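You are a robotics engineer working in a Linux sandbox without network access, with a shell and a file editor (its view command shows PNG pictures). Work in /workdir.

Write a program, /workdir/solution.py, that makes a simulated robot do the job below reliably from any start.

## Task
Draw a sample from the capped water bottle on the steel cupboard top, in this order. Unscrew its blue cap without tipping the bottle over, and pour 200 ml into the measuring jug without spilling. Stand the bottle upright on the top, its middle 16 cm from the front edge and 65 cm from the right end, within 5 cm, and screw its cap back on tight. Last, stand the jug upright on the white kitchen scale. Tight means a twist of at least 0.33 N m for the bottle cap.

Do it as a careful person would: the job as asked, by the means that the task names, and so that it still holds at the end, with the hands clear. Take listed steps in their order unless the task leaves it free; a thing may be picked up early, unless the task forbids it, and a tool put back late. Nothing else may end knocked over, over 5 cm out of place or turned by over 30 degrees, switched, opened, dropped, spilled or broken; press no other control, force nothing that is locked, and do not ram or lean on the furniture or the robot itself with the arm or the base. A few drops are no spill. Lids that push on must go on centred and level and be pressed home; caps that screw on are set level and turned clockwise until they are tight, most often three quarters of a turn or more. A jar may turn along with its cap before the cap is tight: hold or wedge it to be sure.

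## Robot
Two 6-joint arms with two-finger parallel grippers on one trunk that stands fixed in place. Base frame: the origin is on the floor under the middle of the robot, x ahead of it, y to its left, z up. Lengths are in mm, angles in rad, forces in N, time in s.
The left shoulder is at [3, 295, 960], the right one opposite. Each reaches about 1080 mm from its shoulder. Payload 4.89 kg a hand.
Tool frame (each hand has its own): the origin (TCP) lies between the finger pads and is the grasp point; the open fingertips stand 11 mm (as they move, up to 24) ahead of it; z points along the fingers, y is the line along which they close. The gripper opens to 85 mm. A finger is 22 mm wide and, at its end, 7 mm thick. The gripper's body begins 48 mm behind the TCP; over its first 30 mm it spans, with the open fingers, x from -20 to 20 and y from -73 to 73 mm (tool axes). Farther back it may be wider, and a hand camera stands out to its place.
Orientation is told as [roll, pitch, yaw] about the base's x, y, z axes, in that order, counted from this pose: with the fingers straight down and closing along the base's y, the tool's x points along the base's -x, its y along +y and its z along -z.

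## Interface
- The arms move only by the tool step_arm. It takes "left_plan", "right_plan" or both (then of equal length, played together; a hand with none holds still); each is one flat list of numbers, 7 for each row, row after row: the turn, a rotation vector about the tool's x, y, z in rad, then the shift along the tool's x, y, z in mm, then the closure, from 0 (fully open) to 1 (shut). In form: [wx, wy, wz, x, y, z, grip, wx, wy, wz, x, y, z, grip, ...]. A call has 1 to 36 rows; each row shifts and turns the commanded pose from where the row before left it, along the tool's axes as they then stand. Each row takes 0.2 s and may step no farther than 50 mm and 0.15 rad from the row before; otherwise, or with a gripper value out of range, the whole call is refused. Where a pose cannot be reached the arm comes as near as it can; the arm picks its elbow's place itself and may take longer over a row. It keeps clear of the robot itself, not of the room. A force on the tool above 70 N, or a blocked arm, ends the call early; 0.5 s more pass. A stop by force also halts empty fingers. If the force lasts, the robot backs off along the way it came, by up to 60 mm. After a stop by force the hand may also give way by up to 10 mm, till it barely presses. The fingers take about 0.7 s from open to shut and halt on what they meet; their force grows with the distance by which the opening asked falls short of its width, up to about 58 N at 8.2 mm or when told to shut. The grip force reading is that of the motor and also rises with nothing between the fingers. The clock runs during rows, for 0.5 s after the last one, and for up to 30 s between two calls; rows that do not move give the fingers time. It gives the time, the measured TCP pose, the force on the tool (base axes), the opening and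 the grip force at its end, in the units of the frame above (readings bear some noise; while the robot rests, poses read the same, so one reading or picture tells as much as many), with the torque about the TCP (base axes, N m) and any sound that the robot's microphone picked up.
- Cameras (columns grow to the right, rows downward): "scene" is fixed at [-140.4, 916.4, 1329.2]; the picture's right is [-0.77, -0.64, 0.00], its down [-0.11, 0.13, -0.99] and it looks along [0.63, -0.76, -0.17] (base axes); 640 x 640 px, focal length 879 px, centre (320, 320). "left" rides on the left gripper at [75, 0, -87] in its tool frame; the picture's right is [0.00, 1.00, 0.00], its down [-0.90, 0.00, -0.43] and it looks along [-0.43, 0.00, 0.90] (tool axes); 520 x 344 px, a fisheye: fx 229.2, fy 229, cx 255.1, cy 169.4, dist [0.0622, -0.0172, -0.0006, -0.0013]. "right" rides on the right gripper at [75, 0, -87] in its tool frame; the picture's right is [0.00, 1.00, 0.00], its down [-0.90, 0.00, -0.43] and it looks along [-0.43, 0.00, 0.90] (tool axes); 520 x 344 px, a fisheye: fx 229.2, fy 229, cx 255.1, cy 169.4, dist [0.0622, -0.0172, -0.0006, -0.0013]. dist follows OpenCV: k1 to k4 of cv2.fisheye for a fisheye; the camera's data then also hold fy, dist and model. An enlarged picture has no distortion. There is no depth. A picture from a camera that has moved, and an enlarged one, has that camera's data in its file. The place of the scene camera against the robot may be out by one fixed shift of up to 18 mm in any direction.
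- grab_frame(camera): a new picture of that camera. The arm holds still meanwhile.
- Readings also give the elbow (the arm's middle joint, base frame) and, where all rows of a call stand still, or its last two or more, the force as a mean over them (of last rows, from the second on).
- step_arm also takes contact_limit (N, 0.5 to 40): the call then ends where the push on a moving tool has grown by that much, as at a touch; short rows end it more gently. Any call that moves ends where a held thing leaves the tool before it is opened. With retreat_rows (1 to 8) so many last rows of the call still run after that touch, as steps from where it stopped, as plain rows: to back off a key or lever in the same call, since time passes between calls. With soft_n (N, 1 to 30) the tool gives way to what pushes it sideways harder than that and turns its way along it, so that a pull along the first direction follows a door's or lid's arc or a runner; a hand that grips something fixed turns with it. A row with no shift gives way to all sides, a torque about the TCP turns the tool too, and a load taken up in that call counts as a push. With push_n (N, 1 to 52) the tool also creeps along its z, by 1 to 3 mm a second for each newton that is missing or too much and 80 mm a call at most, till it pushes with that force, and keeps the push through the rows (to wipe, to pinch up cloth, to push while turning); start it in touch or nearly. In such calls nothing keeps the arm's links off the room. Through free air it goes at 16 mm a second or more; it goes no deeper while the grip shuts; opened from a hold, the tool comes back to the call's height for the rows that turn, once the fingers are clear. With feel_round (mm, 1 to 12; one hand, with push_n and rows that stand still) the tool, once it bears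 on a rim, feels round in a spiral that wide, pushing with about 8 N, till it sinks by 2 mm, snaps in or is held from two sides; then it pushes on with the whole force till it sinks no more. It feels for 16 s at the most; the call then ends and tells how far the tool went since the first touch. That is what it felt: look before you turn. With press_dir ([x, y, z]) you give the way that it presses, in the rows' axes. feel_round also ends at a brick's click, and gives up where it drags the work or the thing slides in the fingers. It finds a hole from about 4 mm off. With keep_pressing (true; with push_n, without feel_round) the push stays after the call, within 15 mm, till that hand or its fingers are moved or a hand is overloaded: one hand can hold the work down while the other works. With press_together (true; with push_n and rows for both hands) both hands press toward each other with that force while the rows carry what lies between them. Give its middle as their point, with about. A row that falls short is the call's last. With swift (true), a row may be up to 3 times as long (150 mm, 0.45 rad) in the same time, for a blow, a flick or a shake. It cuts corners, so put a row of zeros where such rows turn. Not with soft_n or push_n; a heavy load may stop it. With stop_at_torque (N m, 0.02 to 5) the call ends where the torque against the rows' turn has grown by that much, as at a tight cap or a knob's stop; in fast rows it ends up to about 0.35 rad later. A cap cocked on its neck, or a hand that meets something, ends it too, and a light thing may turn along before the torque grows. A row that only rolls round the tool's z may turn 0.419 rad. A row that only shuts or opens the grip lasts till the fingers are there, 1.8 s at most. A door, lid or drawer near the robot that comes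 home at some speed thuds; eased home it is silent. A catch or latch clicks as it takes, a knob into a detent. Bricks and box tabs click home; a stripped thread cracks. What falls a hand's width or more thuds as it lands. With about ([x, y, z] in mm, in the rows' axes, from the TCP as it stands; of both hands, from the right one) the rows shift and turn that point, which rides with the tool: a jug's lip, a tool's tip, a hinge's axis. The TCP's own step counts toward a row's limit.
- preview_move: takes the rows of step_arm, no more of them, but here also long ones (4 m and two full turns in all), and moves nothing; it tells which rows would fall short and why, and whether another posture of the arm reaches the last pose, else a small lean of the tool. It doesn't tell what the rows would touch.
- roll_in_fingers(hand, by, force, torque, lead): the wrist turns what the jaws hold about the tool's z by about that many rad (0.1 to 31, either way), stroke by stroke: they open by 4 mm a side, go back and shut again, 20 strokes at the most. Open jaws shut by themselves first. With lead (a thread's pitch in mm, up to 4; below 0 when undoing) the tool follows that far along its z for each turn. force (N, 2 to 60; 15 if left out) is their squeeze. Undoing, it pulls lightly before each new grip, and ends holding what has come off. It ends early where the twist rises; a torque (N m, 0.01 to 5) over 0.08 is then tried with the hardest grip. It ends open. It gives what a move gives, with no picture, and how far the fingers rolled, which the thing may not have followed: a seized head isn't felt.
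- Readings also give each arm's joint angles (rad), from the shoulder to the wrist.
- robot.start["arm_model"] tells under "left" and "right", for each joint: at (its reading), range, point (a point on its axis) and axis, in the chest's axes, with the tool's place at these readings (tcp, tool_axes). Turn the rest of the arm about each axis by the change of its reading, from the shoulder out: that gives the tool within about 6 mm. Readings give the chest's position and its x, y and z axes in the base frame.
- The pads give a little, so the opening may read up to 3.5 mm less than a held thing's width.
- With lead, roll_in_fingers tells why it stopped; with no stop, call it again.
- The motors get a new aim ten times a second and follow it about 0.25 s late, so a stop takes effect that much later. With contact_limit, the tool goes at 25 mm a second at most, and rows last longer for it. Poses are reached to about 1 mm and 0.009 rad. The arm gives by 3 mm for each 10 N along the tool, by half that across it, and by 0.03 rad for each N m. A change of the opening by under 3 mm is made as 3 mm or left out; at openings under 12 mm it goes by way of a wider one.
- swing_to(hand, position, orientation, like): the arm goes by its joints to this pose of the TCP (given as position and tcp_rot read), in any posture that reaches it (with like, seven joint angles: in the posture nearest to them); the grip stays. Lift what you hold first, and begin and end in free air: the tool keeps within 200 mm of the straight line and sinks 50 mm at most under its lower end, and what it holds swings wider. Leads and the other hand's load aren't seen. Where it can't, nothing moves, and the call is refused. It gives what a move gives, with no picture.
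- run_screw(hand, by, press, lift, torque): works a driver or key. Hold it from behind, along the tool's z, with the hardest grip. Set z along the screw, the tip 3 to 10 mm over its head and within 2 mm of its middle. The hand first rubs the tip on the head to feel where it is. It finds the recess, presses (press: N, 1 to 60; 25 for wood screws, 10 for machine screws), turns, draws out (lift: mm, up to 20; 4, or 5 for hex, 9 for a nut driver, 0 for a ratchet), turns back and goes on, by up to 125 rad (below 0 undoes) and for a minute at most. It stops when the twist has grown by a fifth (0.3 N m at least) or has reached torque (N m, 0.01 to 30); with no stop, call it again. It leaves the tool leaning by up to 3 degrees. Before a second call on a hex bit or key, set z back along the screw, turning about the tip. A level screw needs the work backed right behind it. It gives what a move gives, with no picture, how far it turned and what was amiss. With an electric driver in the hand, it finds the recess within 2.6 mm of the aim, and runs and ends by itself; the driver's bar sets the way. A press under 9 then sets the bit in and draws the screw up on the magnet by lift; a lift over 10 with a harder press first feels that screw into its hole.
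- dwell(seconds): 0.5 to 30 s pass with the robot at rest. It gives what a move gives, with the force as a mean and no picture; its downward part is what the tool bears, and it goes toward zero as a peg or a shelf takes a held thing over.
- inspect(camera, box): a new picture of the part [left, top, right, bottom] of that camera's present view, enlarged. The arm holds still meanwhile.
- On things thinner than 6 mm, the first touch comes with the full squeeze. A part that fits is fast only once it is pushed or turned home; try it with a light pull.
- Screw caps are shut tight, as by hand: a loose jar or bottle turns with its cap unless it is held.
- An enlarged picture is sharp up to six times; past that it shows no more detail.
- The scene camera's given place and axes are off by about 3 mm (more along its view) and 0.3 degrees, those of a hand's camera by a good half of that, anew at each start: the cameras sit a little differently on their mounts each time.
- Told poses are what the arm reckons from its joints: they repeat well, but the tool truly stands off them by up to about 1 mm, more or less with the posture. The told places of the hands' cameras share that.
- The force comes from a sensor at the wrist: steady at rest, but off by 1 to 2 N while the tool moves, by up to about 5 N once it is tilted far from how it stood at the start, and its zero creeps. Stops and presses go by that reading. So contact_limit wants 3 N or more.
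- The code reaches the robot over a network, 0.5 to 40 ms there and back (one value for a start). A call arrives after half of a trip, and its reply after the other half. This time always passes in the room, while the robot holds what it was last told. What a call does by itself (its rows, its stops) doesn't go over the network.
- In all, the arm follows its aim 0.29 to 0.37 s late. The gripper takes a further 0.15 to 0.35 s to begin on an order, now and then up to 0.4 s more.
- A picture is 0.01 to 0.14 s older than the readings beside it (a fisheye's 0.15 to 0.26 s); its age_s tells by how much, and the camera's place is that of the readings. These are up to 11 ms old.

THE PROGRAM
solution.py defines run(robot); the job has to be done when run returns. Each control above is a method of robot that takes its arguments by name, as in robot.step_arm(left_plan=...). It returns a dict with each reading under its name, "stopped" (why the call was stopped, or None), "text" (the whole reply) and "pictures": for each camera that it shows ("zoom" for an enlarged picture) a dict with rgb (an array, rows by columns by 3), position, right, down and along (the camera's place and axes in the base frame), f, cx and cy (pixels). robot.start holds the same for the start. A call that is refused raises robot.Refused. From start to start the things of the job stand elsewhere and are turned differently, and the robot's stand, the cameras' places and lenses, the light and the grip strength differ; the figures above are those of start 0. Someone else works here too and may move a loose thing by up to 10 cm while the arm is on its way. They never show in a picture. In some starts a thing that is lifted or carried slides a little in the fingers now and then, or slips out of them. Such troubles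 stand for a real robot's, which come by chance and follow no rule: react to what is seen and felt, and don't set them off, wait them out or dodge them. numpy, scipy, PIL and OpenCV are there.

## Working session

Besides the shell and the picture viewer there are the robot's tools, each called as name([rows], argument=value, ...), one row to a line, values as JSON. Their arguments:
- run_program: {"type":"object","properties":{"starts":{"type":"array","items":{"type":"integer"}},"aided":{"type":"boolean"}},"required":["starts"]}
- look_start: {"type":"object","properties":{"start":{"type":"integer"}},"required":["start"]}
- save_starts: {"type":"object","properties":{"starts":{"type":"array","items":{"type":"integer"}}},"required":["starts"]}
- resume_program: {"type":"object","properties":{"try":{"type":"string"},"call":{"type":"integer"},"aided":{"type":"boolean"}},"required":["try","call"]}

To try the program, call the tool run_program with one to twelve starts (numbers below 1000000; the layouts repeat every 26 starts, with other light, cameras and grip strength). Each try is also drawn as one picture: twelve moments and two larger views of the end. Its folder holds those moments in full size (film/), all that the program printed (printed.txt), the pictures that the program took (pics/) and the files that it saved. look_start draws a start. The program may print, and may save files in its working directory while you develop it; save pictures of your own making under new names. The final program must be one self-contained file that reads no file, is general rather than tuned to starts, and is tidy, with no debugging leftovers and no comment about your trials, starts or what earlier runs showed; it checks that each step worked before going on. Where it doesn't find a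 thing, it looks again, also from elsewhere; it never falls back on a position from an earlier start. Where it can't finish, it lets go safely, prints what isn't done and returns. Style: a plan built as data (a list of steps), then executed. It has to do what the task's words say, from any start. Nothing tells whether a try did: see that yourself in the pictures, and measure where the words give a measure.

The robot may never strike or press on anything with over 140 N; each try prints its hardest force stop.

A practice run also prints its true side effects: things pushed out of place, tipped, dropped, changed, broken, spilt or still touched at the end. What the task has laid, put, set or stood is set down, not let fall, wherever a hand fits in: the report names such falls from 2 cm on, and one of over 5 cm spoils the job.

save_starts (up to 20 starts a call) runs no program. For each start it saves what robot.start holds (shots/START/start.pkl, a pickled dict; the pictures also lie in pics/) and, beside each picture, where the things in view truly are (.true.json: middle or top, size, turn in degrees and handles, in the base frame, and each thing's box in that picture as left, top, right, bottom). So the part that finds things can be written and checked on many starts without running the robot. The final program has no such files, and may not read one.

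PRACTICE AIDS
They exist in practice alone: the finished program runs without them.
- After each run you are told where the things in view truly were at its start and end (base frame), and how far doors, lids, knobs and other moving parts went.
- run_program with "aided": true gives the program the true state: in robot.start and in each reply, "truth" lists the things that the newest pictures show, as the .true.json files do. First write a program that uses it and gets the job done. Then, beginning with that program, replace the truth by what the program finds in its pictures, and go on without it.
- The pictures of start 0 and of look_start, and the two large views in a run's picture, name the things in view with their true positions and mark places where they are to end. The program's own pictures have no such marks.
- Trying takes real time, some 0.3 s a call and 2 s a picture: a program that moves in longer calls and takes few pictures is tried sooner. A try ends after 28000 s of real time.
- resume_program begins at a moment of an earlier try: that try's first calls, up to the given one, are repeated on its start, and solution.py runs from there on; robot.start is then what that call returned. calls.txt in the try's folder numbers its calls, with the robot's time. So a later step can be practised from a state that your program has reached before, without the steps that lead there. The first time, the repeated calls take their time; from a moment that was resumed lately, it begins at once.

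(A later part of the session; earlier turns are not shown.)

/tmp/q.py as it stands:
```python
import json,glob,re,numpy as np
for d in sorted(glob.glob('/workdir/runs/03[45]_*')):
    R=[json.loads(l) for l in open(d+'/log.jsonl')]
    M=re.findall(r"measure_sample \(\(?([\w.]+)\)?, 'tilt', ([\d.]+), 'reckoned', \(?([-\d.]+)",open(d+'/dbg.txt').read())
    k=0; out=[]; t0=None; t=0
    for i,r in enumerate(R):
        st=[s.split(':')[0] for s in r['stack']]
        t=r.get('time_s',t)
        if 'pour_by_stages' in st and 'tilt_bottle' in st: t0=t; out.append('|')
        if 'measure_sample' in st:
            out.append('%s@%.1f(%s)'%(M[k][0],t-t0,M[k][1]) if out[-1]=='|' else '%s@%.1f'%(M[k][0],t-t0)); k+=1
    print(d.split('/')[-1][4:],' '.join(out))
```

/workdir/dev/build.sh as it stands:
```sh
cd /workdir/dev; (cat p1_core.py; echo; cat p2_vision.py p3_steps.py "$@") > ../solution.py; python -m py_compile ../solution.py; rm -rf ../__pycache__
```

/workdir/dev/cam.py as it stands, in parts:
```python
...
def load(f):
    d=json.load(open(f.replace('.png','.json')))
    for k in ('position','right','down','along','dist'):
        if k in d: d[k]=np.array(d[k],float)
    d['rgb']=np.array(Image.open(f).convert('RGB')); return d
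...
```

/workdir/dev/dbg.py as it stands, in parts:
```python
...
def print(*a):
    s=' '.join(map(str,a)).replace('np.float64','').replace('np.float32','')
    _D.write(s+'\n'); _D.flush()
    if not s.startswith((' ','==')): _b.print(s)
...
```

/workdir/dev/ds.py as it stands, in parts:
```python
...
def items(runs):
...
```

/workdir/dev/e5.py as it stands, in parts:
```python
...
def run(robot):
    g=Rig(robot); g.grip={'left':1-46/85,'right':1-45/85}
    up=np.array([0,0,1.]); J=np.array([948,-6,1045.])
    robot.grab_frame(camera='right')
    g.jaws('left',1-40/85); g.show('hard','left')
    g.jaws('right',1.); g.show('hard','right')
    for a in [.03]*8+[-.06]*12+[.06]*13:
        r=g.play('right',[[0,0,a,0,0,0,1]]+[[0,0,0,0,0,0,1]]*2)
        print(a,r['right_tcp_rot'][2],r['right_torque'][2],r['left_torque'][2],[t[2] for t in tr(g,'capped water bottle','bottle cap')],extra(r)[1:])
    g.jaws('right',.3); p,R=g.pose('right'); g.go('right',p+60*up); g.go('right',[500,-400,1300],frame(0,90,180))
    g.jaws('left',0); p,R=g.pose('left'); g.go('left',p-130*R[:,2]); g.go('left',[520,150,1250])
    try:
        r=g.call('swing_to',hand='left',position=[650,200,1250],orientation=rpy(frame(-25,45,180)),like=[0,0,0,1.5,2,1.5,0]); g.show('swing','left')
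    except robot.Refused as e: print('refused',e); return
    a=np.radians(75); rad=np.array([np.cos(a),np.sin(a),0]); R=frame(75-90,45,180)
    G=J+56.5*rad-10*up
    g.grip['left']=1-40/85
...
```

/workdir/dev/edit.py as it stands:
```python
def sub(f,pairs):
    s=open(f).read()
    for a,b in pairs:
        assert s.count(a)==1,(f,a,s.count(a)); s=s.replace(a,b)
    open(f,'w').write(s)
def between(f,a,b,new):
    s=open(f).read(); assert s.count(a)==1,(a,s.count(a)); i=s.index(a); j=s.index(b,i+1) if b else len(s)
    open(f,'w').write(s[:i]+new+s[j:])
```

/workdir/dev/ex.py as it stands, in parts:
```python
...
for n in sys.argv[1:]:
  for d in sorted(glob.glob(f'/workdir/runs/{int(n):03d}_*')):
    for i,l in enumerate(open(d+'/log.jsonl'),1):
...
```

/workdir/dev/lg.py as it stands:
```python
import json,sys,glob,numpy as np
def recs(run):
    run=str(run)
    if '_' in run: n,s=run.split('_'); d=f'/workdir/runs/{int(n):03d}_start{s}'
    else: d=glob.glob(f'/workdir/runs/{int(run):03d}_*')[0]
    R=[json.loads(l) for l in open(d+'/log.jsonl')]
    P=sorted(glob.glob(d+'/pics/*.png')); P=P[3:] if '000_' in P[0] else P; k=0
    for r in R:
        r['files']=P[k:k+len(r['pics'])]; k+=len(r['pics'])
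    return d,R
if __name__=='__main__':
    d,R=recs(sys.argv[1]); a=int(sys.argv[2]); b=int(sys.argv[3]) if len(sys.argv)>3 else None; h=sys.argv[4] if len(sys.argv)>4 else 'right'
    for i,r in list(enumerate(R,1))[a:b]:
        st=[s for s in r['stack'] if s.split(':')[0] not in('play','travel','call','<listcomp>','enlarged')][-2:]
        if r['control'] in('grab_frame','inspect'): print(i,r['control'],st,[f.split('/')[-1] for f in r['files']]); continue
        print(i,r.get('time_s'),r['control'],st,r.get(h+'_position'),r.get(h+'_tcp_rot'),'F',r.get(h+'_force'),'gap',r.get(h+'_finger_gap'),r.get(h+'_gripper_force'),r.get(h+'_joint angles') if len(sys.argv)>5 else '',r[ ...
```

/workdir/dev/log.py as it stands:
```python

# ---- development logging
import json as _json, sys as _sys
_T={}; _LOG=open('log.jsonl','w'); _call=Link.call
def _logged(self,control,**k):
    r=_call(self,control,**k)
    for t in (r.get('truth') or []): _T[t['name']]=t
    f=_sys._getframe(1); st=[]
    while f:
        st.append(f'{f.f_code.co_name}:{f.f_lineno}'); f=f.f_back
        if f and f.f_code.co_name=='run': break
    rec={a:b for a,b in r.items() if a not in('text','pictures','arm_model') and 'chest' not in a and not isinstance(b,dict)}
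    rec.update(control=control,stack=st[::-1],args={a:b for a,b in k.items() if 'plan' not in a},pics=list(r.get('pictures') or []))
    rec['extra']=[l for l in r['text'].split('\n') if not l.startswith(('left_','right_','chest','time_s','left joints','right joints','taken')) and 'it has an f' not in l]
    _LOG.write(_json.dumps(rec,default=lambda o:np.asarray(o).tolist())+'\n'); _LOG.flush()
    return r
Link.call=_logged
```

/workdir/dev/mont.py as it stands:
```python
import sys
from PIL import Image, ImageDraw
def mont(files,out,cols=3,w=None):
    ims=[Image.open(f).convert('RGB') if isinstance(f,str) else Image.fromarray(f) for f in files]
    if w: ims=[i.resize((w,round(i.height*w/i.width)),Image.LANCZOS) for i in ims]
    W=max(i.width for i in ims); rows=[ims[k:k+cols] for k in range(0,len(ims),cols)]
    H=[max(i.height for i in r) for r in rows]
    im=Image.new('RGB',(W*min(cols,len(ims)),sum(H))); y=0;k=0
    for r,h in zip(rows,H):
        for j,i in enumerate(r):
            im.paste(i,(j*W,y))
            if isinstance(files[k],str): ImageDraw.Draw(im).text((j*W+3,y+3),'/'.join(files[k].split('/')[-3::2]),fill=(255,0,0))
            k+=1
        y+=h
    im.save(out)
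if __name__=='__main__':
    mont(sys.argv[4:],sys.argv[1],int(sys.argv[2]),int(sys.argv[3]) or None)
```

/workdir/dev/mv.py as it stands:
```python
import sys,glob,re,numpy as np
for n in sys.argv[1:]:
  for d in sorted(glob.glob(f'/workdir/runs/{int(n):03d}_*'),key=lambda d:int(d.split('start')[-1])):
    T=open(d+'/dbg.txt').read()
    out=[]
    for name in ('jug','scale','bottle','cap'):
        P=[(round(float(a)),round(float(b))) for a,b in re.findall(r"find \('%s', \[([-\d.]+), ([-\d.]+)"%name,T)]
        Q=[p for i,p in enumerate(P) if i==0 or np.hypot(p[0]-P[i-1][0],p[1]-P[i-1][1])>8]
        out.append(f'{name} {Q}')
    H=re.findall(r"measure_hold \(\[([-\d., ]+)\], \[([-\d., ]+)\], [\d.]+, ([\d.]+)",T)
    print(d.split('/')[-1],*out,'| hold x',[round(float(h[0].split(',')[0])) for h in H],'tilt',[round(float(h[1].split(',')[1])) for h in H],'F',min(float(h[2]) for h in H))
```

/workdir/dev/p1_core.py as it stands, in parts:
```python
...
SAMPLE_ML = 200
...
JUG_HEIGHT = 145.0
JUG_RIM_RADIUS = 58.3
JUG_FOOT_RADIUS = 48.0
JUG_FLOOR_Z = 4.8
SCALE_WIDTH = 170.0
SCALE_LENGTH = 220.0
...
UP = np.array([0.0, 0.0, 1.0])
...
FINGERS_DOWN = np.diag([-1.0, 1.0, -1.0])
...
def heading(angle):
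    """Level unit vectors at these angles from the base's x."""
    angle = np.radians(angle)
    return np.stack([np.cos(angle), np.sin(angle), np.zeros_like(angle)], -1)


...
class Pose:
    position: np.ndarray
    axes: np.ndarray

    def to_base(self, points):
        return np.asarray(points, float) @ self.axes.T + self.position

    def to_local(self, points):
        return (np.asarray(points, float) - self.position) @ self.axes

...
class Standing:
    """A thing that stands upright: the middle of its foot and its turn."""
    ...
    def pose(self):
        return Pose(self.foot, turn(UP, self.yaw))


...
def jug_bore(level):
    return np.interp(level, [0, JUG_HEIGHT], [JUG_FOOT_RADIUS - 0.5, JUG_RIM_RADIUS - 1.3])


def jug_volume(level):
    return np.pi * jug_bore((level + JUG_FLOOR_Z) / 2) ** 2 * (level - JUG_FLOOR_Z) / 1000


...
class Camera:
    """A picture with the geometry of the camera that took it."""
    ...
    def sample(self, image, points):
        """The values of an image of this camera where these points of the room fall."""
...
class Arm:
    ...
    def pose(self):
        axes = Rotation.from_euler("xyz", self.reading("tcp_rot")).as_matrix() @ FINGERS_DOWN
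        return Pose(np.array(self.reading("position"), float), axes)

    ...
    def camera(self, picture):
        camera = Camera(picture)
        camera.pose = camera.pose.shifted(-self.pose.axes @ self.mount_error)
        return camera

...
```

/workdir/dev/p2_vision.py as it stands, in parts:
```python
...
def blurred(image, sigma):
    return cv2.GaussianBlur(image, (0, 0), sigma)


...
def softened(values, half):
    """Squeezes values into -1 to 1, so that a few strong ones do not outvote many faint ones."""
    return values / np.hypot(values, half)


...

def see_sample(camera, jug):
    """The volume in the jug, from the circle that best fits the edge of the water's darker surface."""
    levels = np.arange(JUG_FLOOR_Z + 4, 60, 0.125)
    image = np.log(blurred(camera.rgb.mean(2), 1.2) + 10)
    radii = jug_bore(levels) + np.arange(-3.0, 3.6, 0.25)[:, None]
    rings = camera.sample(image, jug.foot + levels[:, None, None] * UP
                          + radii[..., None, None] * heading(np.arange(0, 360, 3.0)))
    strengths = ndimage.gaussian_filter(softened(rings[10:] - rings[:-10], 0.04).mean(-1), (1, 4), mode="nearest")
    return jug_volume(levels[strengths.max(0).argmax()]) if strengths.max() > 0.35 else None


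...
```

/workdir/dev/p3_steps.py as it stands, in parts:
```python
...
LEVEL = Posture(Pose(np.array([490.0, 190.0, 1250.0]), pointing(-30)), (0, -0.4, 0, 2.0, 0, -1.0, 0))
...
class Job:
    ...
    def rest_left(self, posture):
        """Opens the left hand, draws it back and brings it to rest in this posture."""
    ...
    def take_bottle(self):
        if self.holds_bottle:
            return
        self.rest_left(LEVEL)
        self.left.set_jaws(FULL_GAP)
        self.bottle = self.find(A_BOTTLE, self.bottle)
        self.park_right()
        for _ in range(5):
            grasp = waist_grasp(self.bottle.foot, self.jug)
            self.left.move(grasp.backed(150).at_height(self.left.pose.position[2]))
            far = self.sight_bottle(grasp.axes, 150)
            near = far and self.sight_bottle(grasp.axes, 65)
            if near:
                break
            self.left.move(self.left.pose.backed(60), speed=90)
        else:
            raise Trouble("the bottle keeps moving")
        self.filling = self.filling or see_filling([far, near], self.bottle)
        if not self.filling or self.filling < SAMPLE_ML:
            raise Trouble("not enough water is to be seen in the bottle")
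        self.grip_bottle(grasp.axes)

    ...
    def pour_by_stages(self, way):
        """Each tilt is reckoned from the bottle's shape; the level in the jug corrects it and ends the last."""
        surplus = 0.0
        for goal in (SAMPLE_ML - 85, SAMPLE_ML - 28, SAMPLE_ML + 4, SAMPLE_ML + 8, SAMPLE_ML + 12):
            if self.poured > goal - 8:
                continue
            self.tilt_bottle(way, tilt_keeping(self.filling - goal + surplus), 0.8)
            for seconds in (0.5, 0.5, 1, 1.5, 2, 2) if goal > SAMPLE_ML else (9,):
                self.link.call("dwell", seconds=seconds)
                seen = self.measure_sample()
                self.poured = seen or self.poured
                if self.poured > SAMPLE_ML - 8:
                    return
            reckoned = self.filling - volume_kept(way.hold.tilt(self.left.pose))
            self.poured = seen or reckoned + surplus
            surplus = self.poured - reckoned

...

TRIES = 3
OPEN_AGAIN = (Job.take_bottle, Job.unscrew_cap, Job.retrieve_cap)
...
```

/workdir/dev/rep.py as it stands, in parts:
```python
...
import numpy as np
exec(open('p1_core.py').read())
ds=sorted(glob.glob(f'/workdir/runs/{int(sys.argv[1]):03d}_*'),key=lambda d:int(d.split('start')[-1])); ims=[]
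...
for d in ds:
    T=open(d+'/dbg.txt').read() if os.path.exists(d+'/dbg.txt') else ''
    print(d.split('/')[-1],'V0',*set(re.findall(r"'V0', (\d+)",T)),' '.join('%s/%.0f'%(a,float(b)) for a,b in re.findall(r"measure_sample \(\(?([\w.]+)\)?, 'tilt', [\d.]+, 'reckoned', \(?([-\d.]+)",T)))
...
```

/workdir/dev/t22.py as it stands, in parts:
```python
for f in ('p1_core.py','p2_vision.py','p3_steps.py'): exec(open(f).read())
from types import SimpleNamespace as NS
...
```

View /workdir/runs/036_start35/film.png

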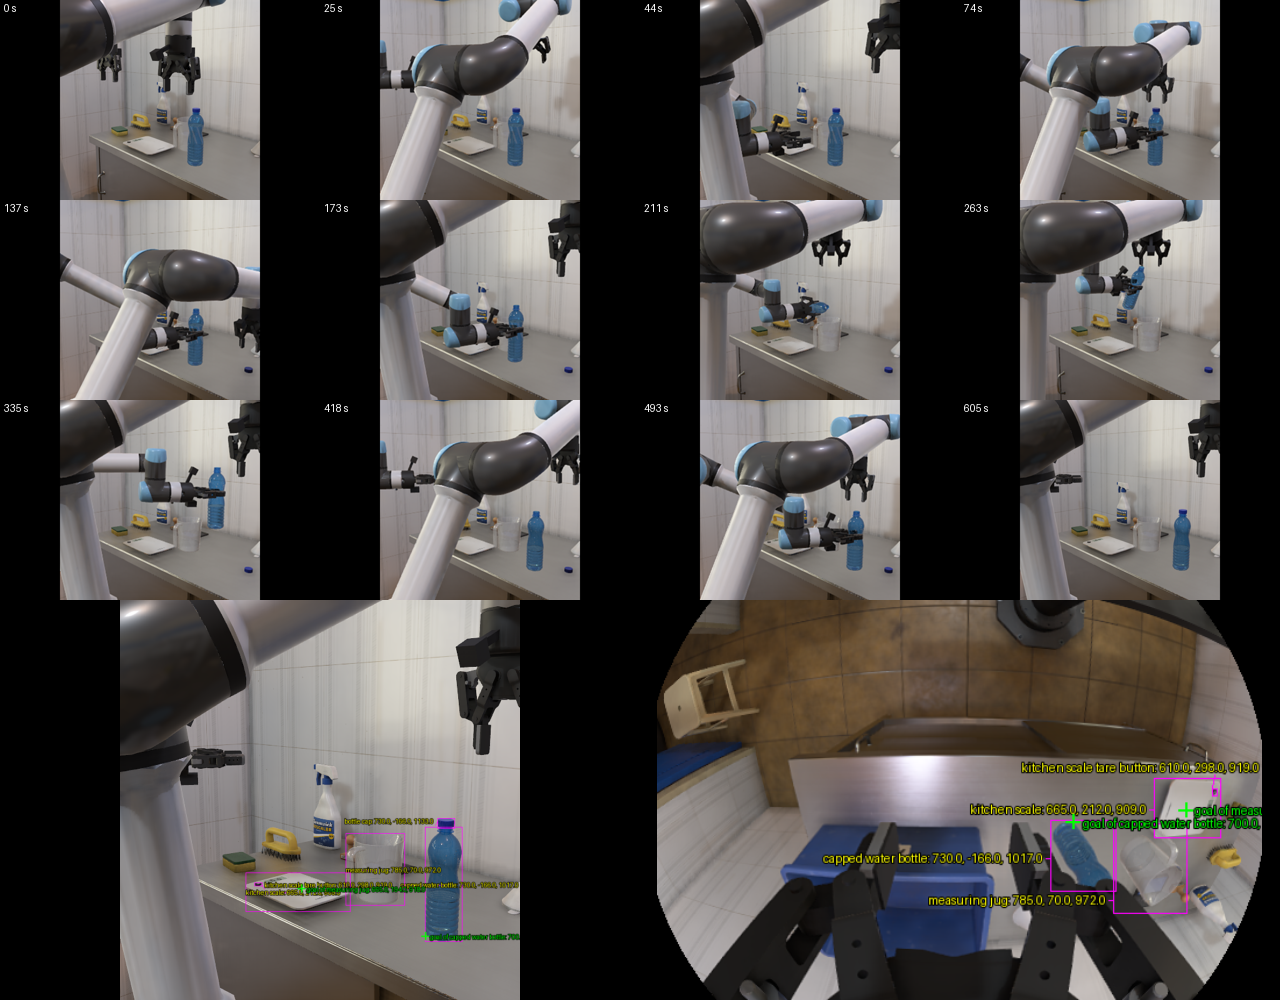

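```bash
cd /workdir/dev; sed -i 's/03\[45\]_/036_/' /tmp/q.py; python /tmp/q.py; python rep.py 36 >/dev/null; python mv.py 36 | cut -c1-300
```

```text
start29 | | 109.0@9.5(84.89) | 166.6@9.5(87.24) | 185.8@1.0(88.62) 195.4@2.2 202.1@9.2 | | | 204.1@1.0(88.53) 207.9@7.6
start35 | | 111.8@9.5(84.14) | 160.9@9.5(86.43) | 183.8@1.0(88.09) 179.1@2.2 184.8@4.0 204.1@6.3 212.8@13.7 212.8@76.9
start40 | | 94.1@9.5(82.11) | 155.2@9.5(84.8) | 175.2@1.0(86.52) 179.1@2.2 178.1@3.9 205.0@6.2 207.9@13.6 207.9@82.1
start48 | 119.3@9.5(81.65) | 171.4@9.5(83.65) | 180.0@1.0(84.86) 191.5@2.2 199.2@4.0 198.3@11.2 | | 203.1@1.0(85.21) 203.1@8.1
036_start29 jug [(897, 12), (666, 201)] scale [(662, 193)] bottle [(713, -95), (708, -147), (700, -144), (708, -146)] cap [(783, -254)] | hold x [5, 6, 6, 6, 6, 5, 4, 4, 5, 5, 5, 4, 5, 5, 5, 5, 5] tilt [1, 2, 2, 2, 0, 1, 1, 1, 0, -1, -2, 1, 1, 1, 1, 1, 0] F 25.5
036_start35 jug [(796, 70)] scale [(659, 191)] bottle [(682, -69), (707, -151)] cap [(783, -255)] | hold x [1, 3, 2, 2, 1, 3, 2, 1, 0, 1, 3, 2, 1] tilt [0, 0, 1, 1, -3, -3, 1, 0, 0, -2, -2, 0, 1] F 26.3
036_start40 jug [(974, -17), (666, 197)] scale [(661, 193)] bottle [(741, -62), (708, -147)] cap [(784, -252)] | hold x [3, 3, 3, 3, 3, 3, 3, 3, 4, 4, 3, 3, 3, 4, 3, 3, 3] tilt [0, 0, 1, 1, 0, 1, 1, 1, 2, 1, 2, 1, 1, 1, 1, 1, 1] F 24.0
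036_start48 jug [(934, -33), (714, 144)] scale [(712, 145)] bottle [(740, -149), (751, -200)] cap [(820, -310)] | hold x [1, 2, 2, 2, 2, 2, 1, 1, 1, 2, 1, 2, 2, 2, 2, 1, 1] tilt [1, 1, 1, 1, 1, 1, 1, 1, 2, 1, 2, 2, 1, 1, 1, 1, 1] F 20.1
```

View /tmp/a.png

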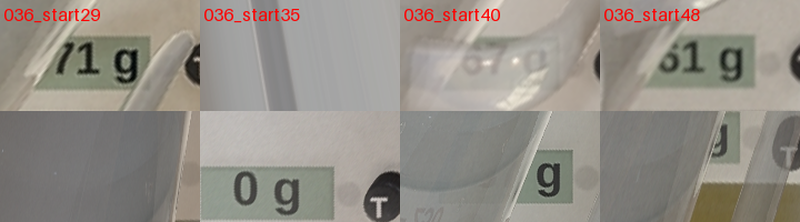

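```bash
cd /workdir/dev; cat > /tmp/q2.py <<'E'
import sys; sys.path.insert(0,'/workdir/dev')
from lg import recs
from PIL import Image
import numpy as np
rows=[]
for run in sys.argv[1:]:
    d,R=recs(run)
    fs=[r['files'][0] for r in R if any('measure_sample' in s for s in r['stack'])][1:7]
    ims=[Image.open(f).convert('RGB') for f in fs]; w,h=ims[0].size; print(w,h)
    rows.append(np.hstack([np.array(i.crop((w*.27,h*.45,w*.73,h*.85)).resize((330,290))) for i in ims]))
Image.fromarray(np.vstack(rows)).save('/tmp/a.png')
E
python /tmp/q2.py 36_35 36_40 34_55
```

```text
520 520
520 520
520 520
```

View /tmp/a.png

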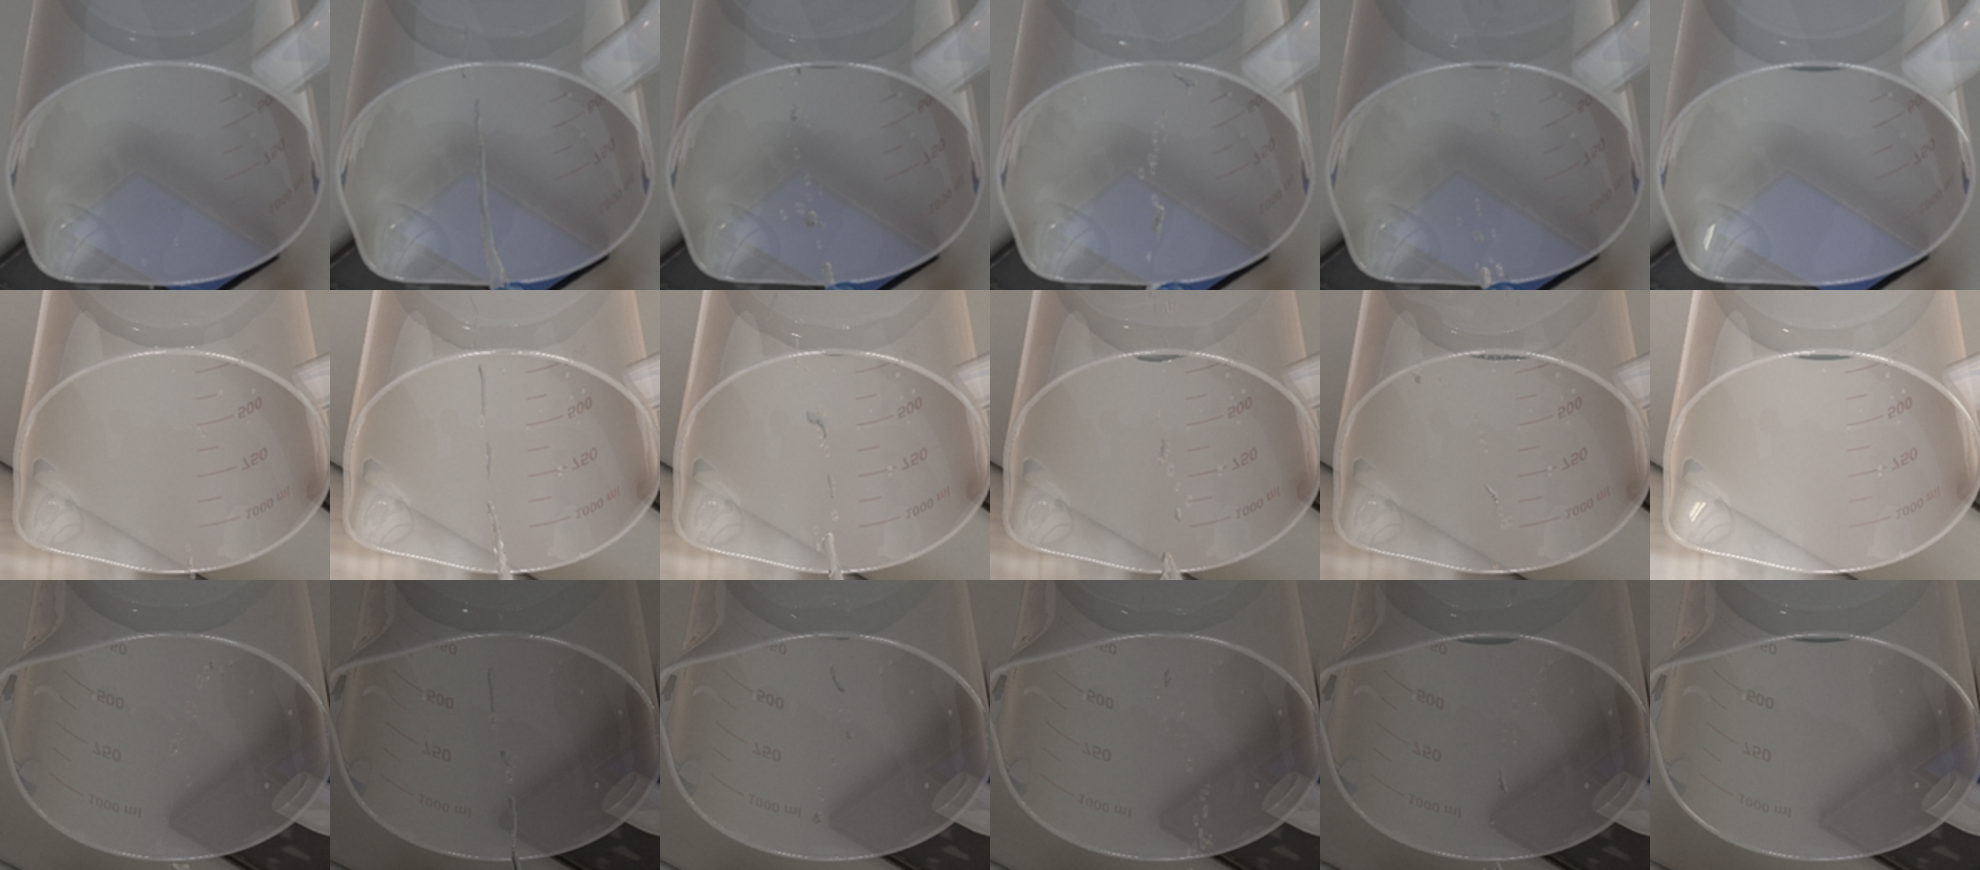

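```bash
cd /workdir/dev; cat > vs.py <<'E'
"""collects the sample pictures of runs with the fitted jug"""
import sys,re,json,pickle,glob,os
from lg import recs
from PIL import Image
exec(open('p1_core.py').read()); exec(open('p2_vision.py').read())
def one(run):
    d,R=recs(run); T=open(d+'/dbg.txt').read()
    me=np.array(eval(re.findall(r"find_cap_on_neck \(.*?(\[[-\d., ]+\])\)\n",T,re.S)[0]))
    M=re.findall(r"JUG_RIM', (\[[-\d., ]+\]), (-?\d+), \(?([\d.]+)\)?\)\n\s+measure_sample \(\(?([\w.]+)",T)
    out=[]; k=0; rot=None
    for r in R:
        rot=r.get('right_tcp_rot',rot)
        if any('measure_sample' in s for s in r['stack']):
            f=r['files'][0]; j=json.load(open(f[:-4]+'.json')); j['rgb']=np.array(Image.open(f).convert('RGB'))
            j['position']=np.array(j['position'])-Rotation.from_euler('xyz',rot).as_matrix()@FINGERS_DOWN@me
            out.append(dict(pic=j,foot=eval(M[k][0]),yaw=float(M[k][1]),strength=float(M[k][2]),old=eval(M[k][3]),t=r.get('time_s'))); k+=1
    return out
D={}
for n in sys.argv[1:]:
    for d in sorted(glob.glob(f'/workdir/runs/{int(n):03d}_*')):
        run=f"{n}_{d.split('start')[-1]}"
        try: D[run]=one(run)
        except Exception as e: print(run,repr(e))
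pickle.dump(D,open('/tmp/vs.pkl','wb')); print(len(D))
E
python vs.py 23 27 34 35 36; python rep.py 27 | cut -c1-30 >/dev/null; cp /tmp/a.png /tmp/b.png; python rep.py 23 > /dev/null; python -c "
from PIL import Image; import numpy as np
a,b=[np.array(Image.open(f).convert('RGB')) for f in('/tmp/b.png','/tmp/a.png')]; Image.fromarray(np.vstack([a,b])).save('/tmp/a.png')"
```

```text
48
```

View /tmp/a.png

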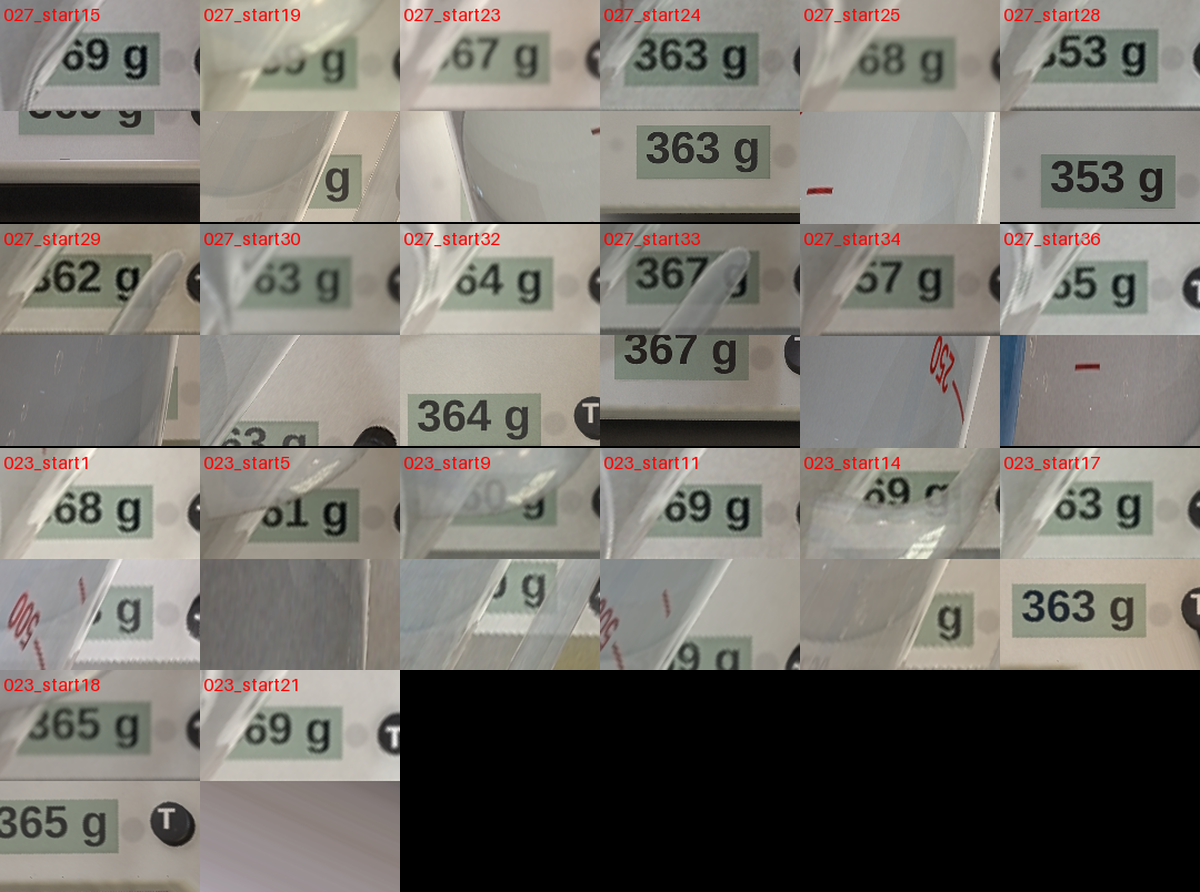

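```bash
cd /workdir/dev; cat > vs2.py <<'E'
import sys,pickle
exec(open('p1_core.py').read()); exec(open('p2_vision.py').read())
D=pickle.load(open('/tmp/vs.pkl','rb'))
TR={'27':{15:369,23:367,24:363,25:368,28:353,29:362,30:363,32:364,33:367,34:357,36:365},'23':{1:368,5:361,11:369,14:369,17:363,18:365,21:369},
'34':{16:368,52:364,54:363,55:368,56:367,58:357,59:361,60:359,62:359,64:361,65:366},
'35':{35:361,37:372,38:360,40:360,43:356,44:347,46:363,48:360,68:362,72:363,74:364,94:356},'36':{29:371,40:367,48:361}}
def new(camera,jug,W=3.0,sig=(1,4)):
    levels = np.arange(JUG_FLOOR_Z + 4, 60, 0.125)
    image = np.log(blurred(camera.rgb.mean(2), 1.2) + 10)
    radii = jug_bore(levels) + np.arange(-3.0, 3.6, 0.25)[:, None]
    points = levels[:, None, None] * UP + radii[..., None, None] * heading(np.arange(0, 360, 3.0))
    rings = camera.sample(image, jug.foot + points)
    eye=camera.pose.position-jug.foot
    p=points[13]
    at_rim=eye+(p-eye)*((JUG_HEIGHT-eye[2])/(p[...,2:]-eye[2]))
    free=np.abs(np.hypot(at_rim[...,0],at_rim[...,1])-JUG_RIM_RADIUS)>W
    free=free[np.searchsorted(levels,[26,28,30,32,34])].all(0) if W else np.ones(120,bool)
    strengths = ndimage.gaussian_filter(softened(rings[10:] - rings[:-10], 0.04)[...,free].mean(-1), sig, mode="nearest")
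    return jug_volume(levels[strengths.max(0).argmax()]),strengths.max(),free.mean()
if __name__=='__main__':
  W=float(sys.argv[1]); E=[]
  for run,L in D.items():
    n,s=run.split('_'); t=TR[n].get(int(s))
    if not t: continue
    r=[new(Camera(l['pic']),Standing(np.array(l['foot'])),W) for l in L]
    E.append((L[-1]['old']-(t-160)-(7 if n=='23' and 0 else 0),r[-1][0]-(t-160)))
    if len(sys.argv)>2: print(run,t-160,'|',' '.join('%.0f/%.0f'%(l['old'] or 0,x[0]) for l,x in zip(L,r)),'| %.2f %.2f'%(min(x[1] for x in r),r[-1][2]))
  E=np.array(E); print(W,'old',E[7:,0].mean().round(1),E[7:,0].std().round(1),'new',E[:,1].mean().round(1),E[:,1].std().round(1),np.abs(E[:,1]-E[:,1].mean()).max().round(1))
E
python vs2.py 2.5 v
```

```text
23_1 208 | 94/95 161/162 174/178 180/184 189/189 204/204 203/205 | 0.60 0.84
23_11 209 | 95/97 174/176 179/187 192/195 210/205 201/202 | 0.58 0.85
23_14 209 | 122/129 166/169 174/181 188/192 193/199 198/200 206/207 | 0.69 0.84
23_17 203 | 101/103 171/174 193/192 200/199 200/200 | 0.70 0.86
23_18 205 | 117/120 162/165 176/181 178/186 198/201 207/208 | 0.62 0.85
23_21 209 | 101/102 182/184 198/202 202/205 | 0.69 0.86
23_5 201 | 116/120 171/176 181/189 183/189 198/200 200/201 | 0.43 0.85
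27_15 209 | 126/124 158/158 171/177 183/186 192/193 203/200 207/204 | 0.75 0.84
27_23 207 | 99/98 159/163 190/181 198/196 206/206 | 0.60 0.84
27_24 203 | 113/112 165/166 177/177 192/190 201/202 202/200 | 0.59 0.84
27_25 208 | 99/100 164/165 176/186 179/188 202/192 209/205 | 0.60 0.84
27_28 193 | 119/117 168/164 185/183 189/185 192/190 188/186 198/195 195/193 | 0.67 0.86
27_29 202 | 101/102 174/181 195/190 201/199 | 0.72 0.84
27_30 203 | 137/134 161/159 174/175 180/183 197/195 201/199 | 0.70 0.84
27_32 204 | 106/102 159/157 170/173 172/174 183/183 186/186 188/188 200/192 200/198 | 0.65 0.84
27_33 207 | 109/109 166/167 186/187 190/190 206/199 204/202 | 0.77 0.84
27_34 197 | 95/94 166/165 182/186 196/192 202/200 | 0.46 0.84
27_36 205 | 118/124 181/178 188/187 186/186 194/194 198/197 204/204 | 0.60 0.85
34_16 208 | 102/100 166/166 178/186 181/187 207/199 207/205 | 0.53 0.84
34_52 204 | 110/109 167/167 176/179 192/191 195/198 206/205 | 0.75 0.84
34_54 203 | 111/110 171/167 182/180 190/189 194/194 202/201 | 0.67 0.86
34_55 208 | 109/108 173/174 184/187 186/188 187/193 212/210 207/206 | 0.65 0.84
34_56 207 | 120/120 180/188 180/181 182/183 184/187 187/191 187/191 192/193 188/192 205/203 208/205 | 0.66 0.86
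34_58 197 | 120/120 166/169 189/185 194/191 197/194 | 0.75 0.84
34_59 201 | 107/108 162/164 171/177 188/186 192/191 202/199 | 0.66 0.84
34_60 199 | 105/102 158/153 172/169 172/180 201/195 201/197 | 0.42 0.84
34_62 199 | 111/114 167/167 184/183 195/195 198/198 | 0.73 0.84
34_64 201 | 102/100 177/168 183/182 189/186 195/193 200/200 | 0.67 0.85
34_65 206 | 111/111 161/160 179/179 185/188 186/191 206/202 210/208 | 0.63 0.84
35_35 201 | 116/112 174/175 185/188 183/186 184/188 202/198 203/201 | 0.62 0.84
35_37 212 | 110/109 166/167 179/182 182/185 191/192 202/200 209/206 | 0.67 0.86
35_38 200 | 107/104 167/160 186/181 186/176 191/188 196/195 198/198 | 0.63 0.84
35_40 200 | 103/103 159/159 168/169 173/175 189/189 190/191 194/194 202/201 | 0.73 0.84
35_43 196 | 112/113 172/172 181/184 191/191 198/192 188/190 | 0.74 0.86
35_44 187 | 135/134 170/169 184/183 195/191 194/192 | 0.64 0.84
35_46 203 | 119/121 168/169 175/178 182/188 201/197 205/203 | 0.67 0.84
35_48 200 | 110/110 180/179 185/186 185/186 188/193 190/192 197/200 201/201 | 0.68 0.86
35_68 202 | 101/99 158/155 179/188 178/184 199/197 203/201 | 0.66 0.84
35_72 203 | 106/106 176/175 183/184 186/186 187/187 192/194 197/201 | 0.61 0.87
35_74 204 | 97/95 173/178 190/190 179/185 213/211 206/205 | 0.58 0.83
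35_94 196 | 101/101 165/167 194/192 195/193 | 0.73 0.84
36_29 211 | 109/109 167/170 186/184 195/192 202/201 204/201 208/207 | 0.78 0.83
36_40 207 | 94/94 155/156 175/179 179/182 178/183 205/201 208/207 208/207 | 0.73 0.84
36_48 201 | 119/117 171/171 180/182 192/191 199/195 198/198 203/200 203/203 | 0.72 0.84
2.5 old -0.1 2.8 new -1.5 2.6 7.0
```

```bash
cd /workdir/dev; for w in 1.5 4 6; do python vs2.py $w & done; wait; python vs2.py 4 v | cut -d'|' -f1,2 | sed 's/[0-9]*\///g' | head -50
```

```text
6.0 old -0.1 2.8 new -1.8 2.6 6.3
1.5 old -0.1 2.8 new -1.5 2.7 7.0
4.0 old -0.1 2.8 new -1.6 2.6 6.1
23_1 208 | 95 162 177 183 188 204 205 
23_11 209 | 96 176 187 195 204 202 
23_14 209 | 129 169 181 192 198 201 207 
23_17 203 | 103 174 192 199 200 
23_18 205 | 119 165 181 186 200 208 
23_21 209 | 102 184 201 205 
23_5 201 | 121 176 188 189 198 201 
27_15 209 | 124 158 177 185 193 200 204 
27_23 207 | 98 163 182 196 205 
27_24 203 | 111 166 176 190 202 200 
27_25 208 | 100 165 186 188 193 205 
27_28 193 | 117 162 182 185 190 186 194 193 
27_29 202 | 102 180 190 199 
27_30 203 | 134 159 175 183 195 199 
27_32 204 | 102 156 173 173 183 186 187 192 197 
27_33 207 | 109 167 187 190 199 203 
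27_34 197 | 93 165 186 192 200 
27_36 205 | 124 178 187 186 194 197 204 
34_16 208 | 100 165 186 187 194 205 
34_52 204 | 108 167 178 191 198 205 
34_54 203 | 110 167 179 189 194 201 
34_55 208 | 108 174 187 188 193 210 206 
34_56 207 | 120 186 181 182 188 191 191 193 192 203 205 
34_58 197 | 119 169 185 191 194 
34_59 201 | 107 164 177 185 191 200 
34_60 199 | 102 151 169 180 194 196 
34_62 199 | 114 166 183 195 198 
34_64 201 | 99 169 181 183 190 200 
34_65 206 | 110 160 179 188 191 202 207 
35_35 201 | 112 174 188 186 188 198 201 
35_37 212 | 109 167 182 185 191 199 206 
35_38 200 | 103 161 180 175 188 195 198 
35_40 200 | 103 159 169 175 189 191 194 201 
35_43 196 | 113 171 184 191 192 190 
35_44 187 | 134 169 182 191 192 
35_46 203 | 121 169 178 188 197 202 
35_48 200 | 110 179 186 185 194 191 200 201 
35_68 202 | 98 155 188 184 197 201 
35_72 203 | 106 175 184 185 187 192 201 
35_74 204 | 95 178 190 186 211 205 
35_94 196 | 101 167 192 193 
36_29 211 | 109 170 184 192 201 200 207 
36_40 207 | 94 156 179 183 182 200 207 207 
36_48 201 | 117 171 181 191 195 198 199 203 
4.0 old -0.1 2.8 new -1.6 2.6 6.1
```

```bash
cd /workdir/dev; cat > /tmp/e.py <<'E'
import sys; sys.path.insert(0,'/workdir/dev')
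from edit import *
sub('p2_vision.py',[
('''    levels = np.arange(JUG_FLOOR_Z + 4, 60, 0.125)
    image = np.log(blurred(camera.rgb.mean(2), 1.2) + 10)
    radii = jug_bore(levels) + np.arange(-3.0, 3.6, 0.25)[:, None]
    rings = camera.sample(image, jug.foot + levels[:, None, None] * UP
                          + radii[..., None, None] * heading(np.arange(0, 360, 3.0)))
''','''    ways = heading(np.arange(0, 360, 3.0))
    ways = ways[~behind_rim(camera, jug, jug_bore(SAMPLE_LEVEL) * ways + UP * SAMPLE_LEVEL)]
    levels = np.arange(JUG_FLOOR_Z + 4, 60, 0.125)
    image = np.log(blurred(camera.rgb.mean(2), 1.2) + 10)
    radii = jug_bore(levels) + np.arange(-3.0, 3.6, 0.25)[:, None]
    rings = camera.sample(image, jug.foot + levels[:, None, None] * UP + radii[..., None, None] * ways)
'''),
('''def see_sample(camera, jug):
''','''def behind_rim(camera, jug, points):
    """Tells which of these points, told from the jug's foot, the camera sees at or near the rim."""
    sights = camera.pose.position - jug.foot - points
    crossings = points + sights * (JUG_HEIGHT - points[:, 2:]) / sights[:, 2:]
    return np.abs(np.linalg.norm(crossings[:, :2], axis=1) - JUG_RIM_RADIUS) < 4.5


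def see_sample(camera, jug):
''')])
sub('p1_core.py',[("JUG_FLOOR_Z = 4.8\n","JUG_FLOOR_Z = 4.6\nSAMPLE_LEVEL = 30.0\n")])
sub('p3_steps.py',[
("for seconds in (0.5, 0.5, 1, 1.5, 2, 2) if goal > SAMPLE_ML else (9,):","for seconds in [0.5] * 9 if goal > SAMPLE_ML else [9]:"),
('''        if self.holds_bottle:
            return
        self.rest_left(LEVEL)
''','''        if self.holds_bottle and not self.bottle_stands:
            return
        self.rest_left(LEVEL)
'''),
("TRIES = 3","TRIES = 4"),
])
E
python /tmp/e.py; sed -i 's/r=\[new(Camera(l\[.pic.\]),Standing(np.array(l\[.foot.\])),W) for l in L\]/r=[(see_sample(Camera(l["pic"]),Standing(np.array(l["foot"]))) or 0,0,0) for l in L]/' vs2.py; python vs2.py 4 v | cut -d'|' -f1,2 | sed 's/[0-9]*\///g' | tail -22
```

```text
34_58 197 | 121 170 186 191 195 
34_59 201 | 109 166 179 188 190 200 
34_60 199 | 104 155 170 182 197 198 
34_62 199 | 115 168 185 197 199 
34_64 201 | 102 169 185 189 196 201 
34_65 206 | 113 162 181 190 191 204 209 
35_35 201 | 113 176 190 188 190 200 202 
35_37 212 | 111 168 183 186 192 201 208 
35_38 200 | 106 162 183 180 190 197 199 
35_40 200 | 104 161 170 177 190 192 196 203 
35_43 196 | 115 173 186 192 193 190 
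35_44 187 | 135 170 185 192 193 
35_46 203 | 122 170 180 189 199 204 
35_48 200 | 112 181 187 188 195 193 202 203 
35_68 202 | 101 157 190 186 199 202 
35_72 203 | 108 177 185 188 189 198 203 
35_74 204 | 97 179 190 187 212 206 
35_94 196 | 102 168 193 194 
36_29 211 | 111 171 186 193 202 203 209 
36_40 207 | 96 158 181 184 185 204 209 209 
36_48 201 | 119 173 184 192 197 200 202 204 
4.0 old -0.1 2.8 new -0.2 2.6 6.6
```

```bash
cd /workdir/dev; sh build.sh log.py dbg.py; python chk.py | tail -3 | cut -c1-200
```

```text
undefined []
unused []
long [1681, 1682, 1683, 1705, 1709, 1710, 1716]
```

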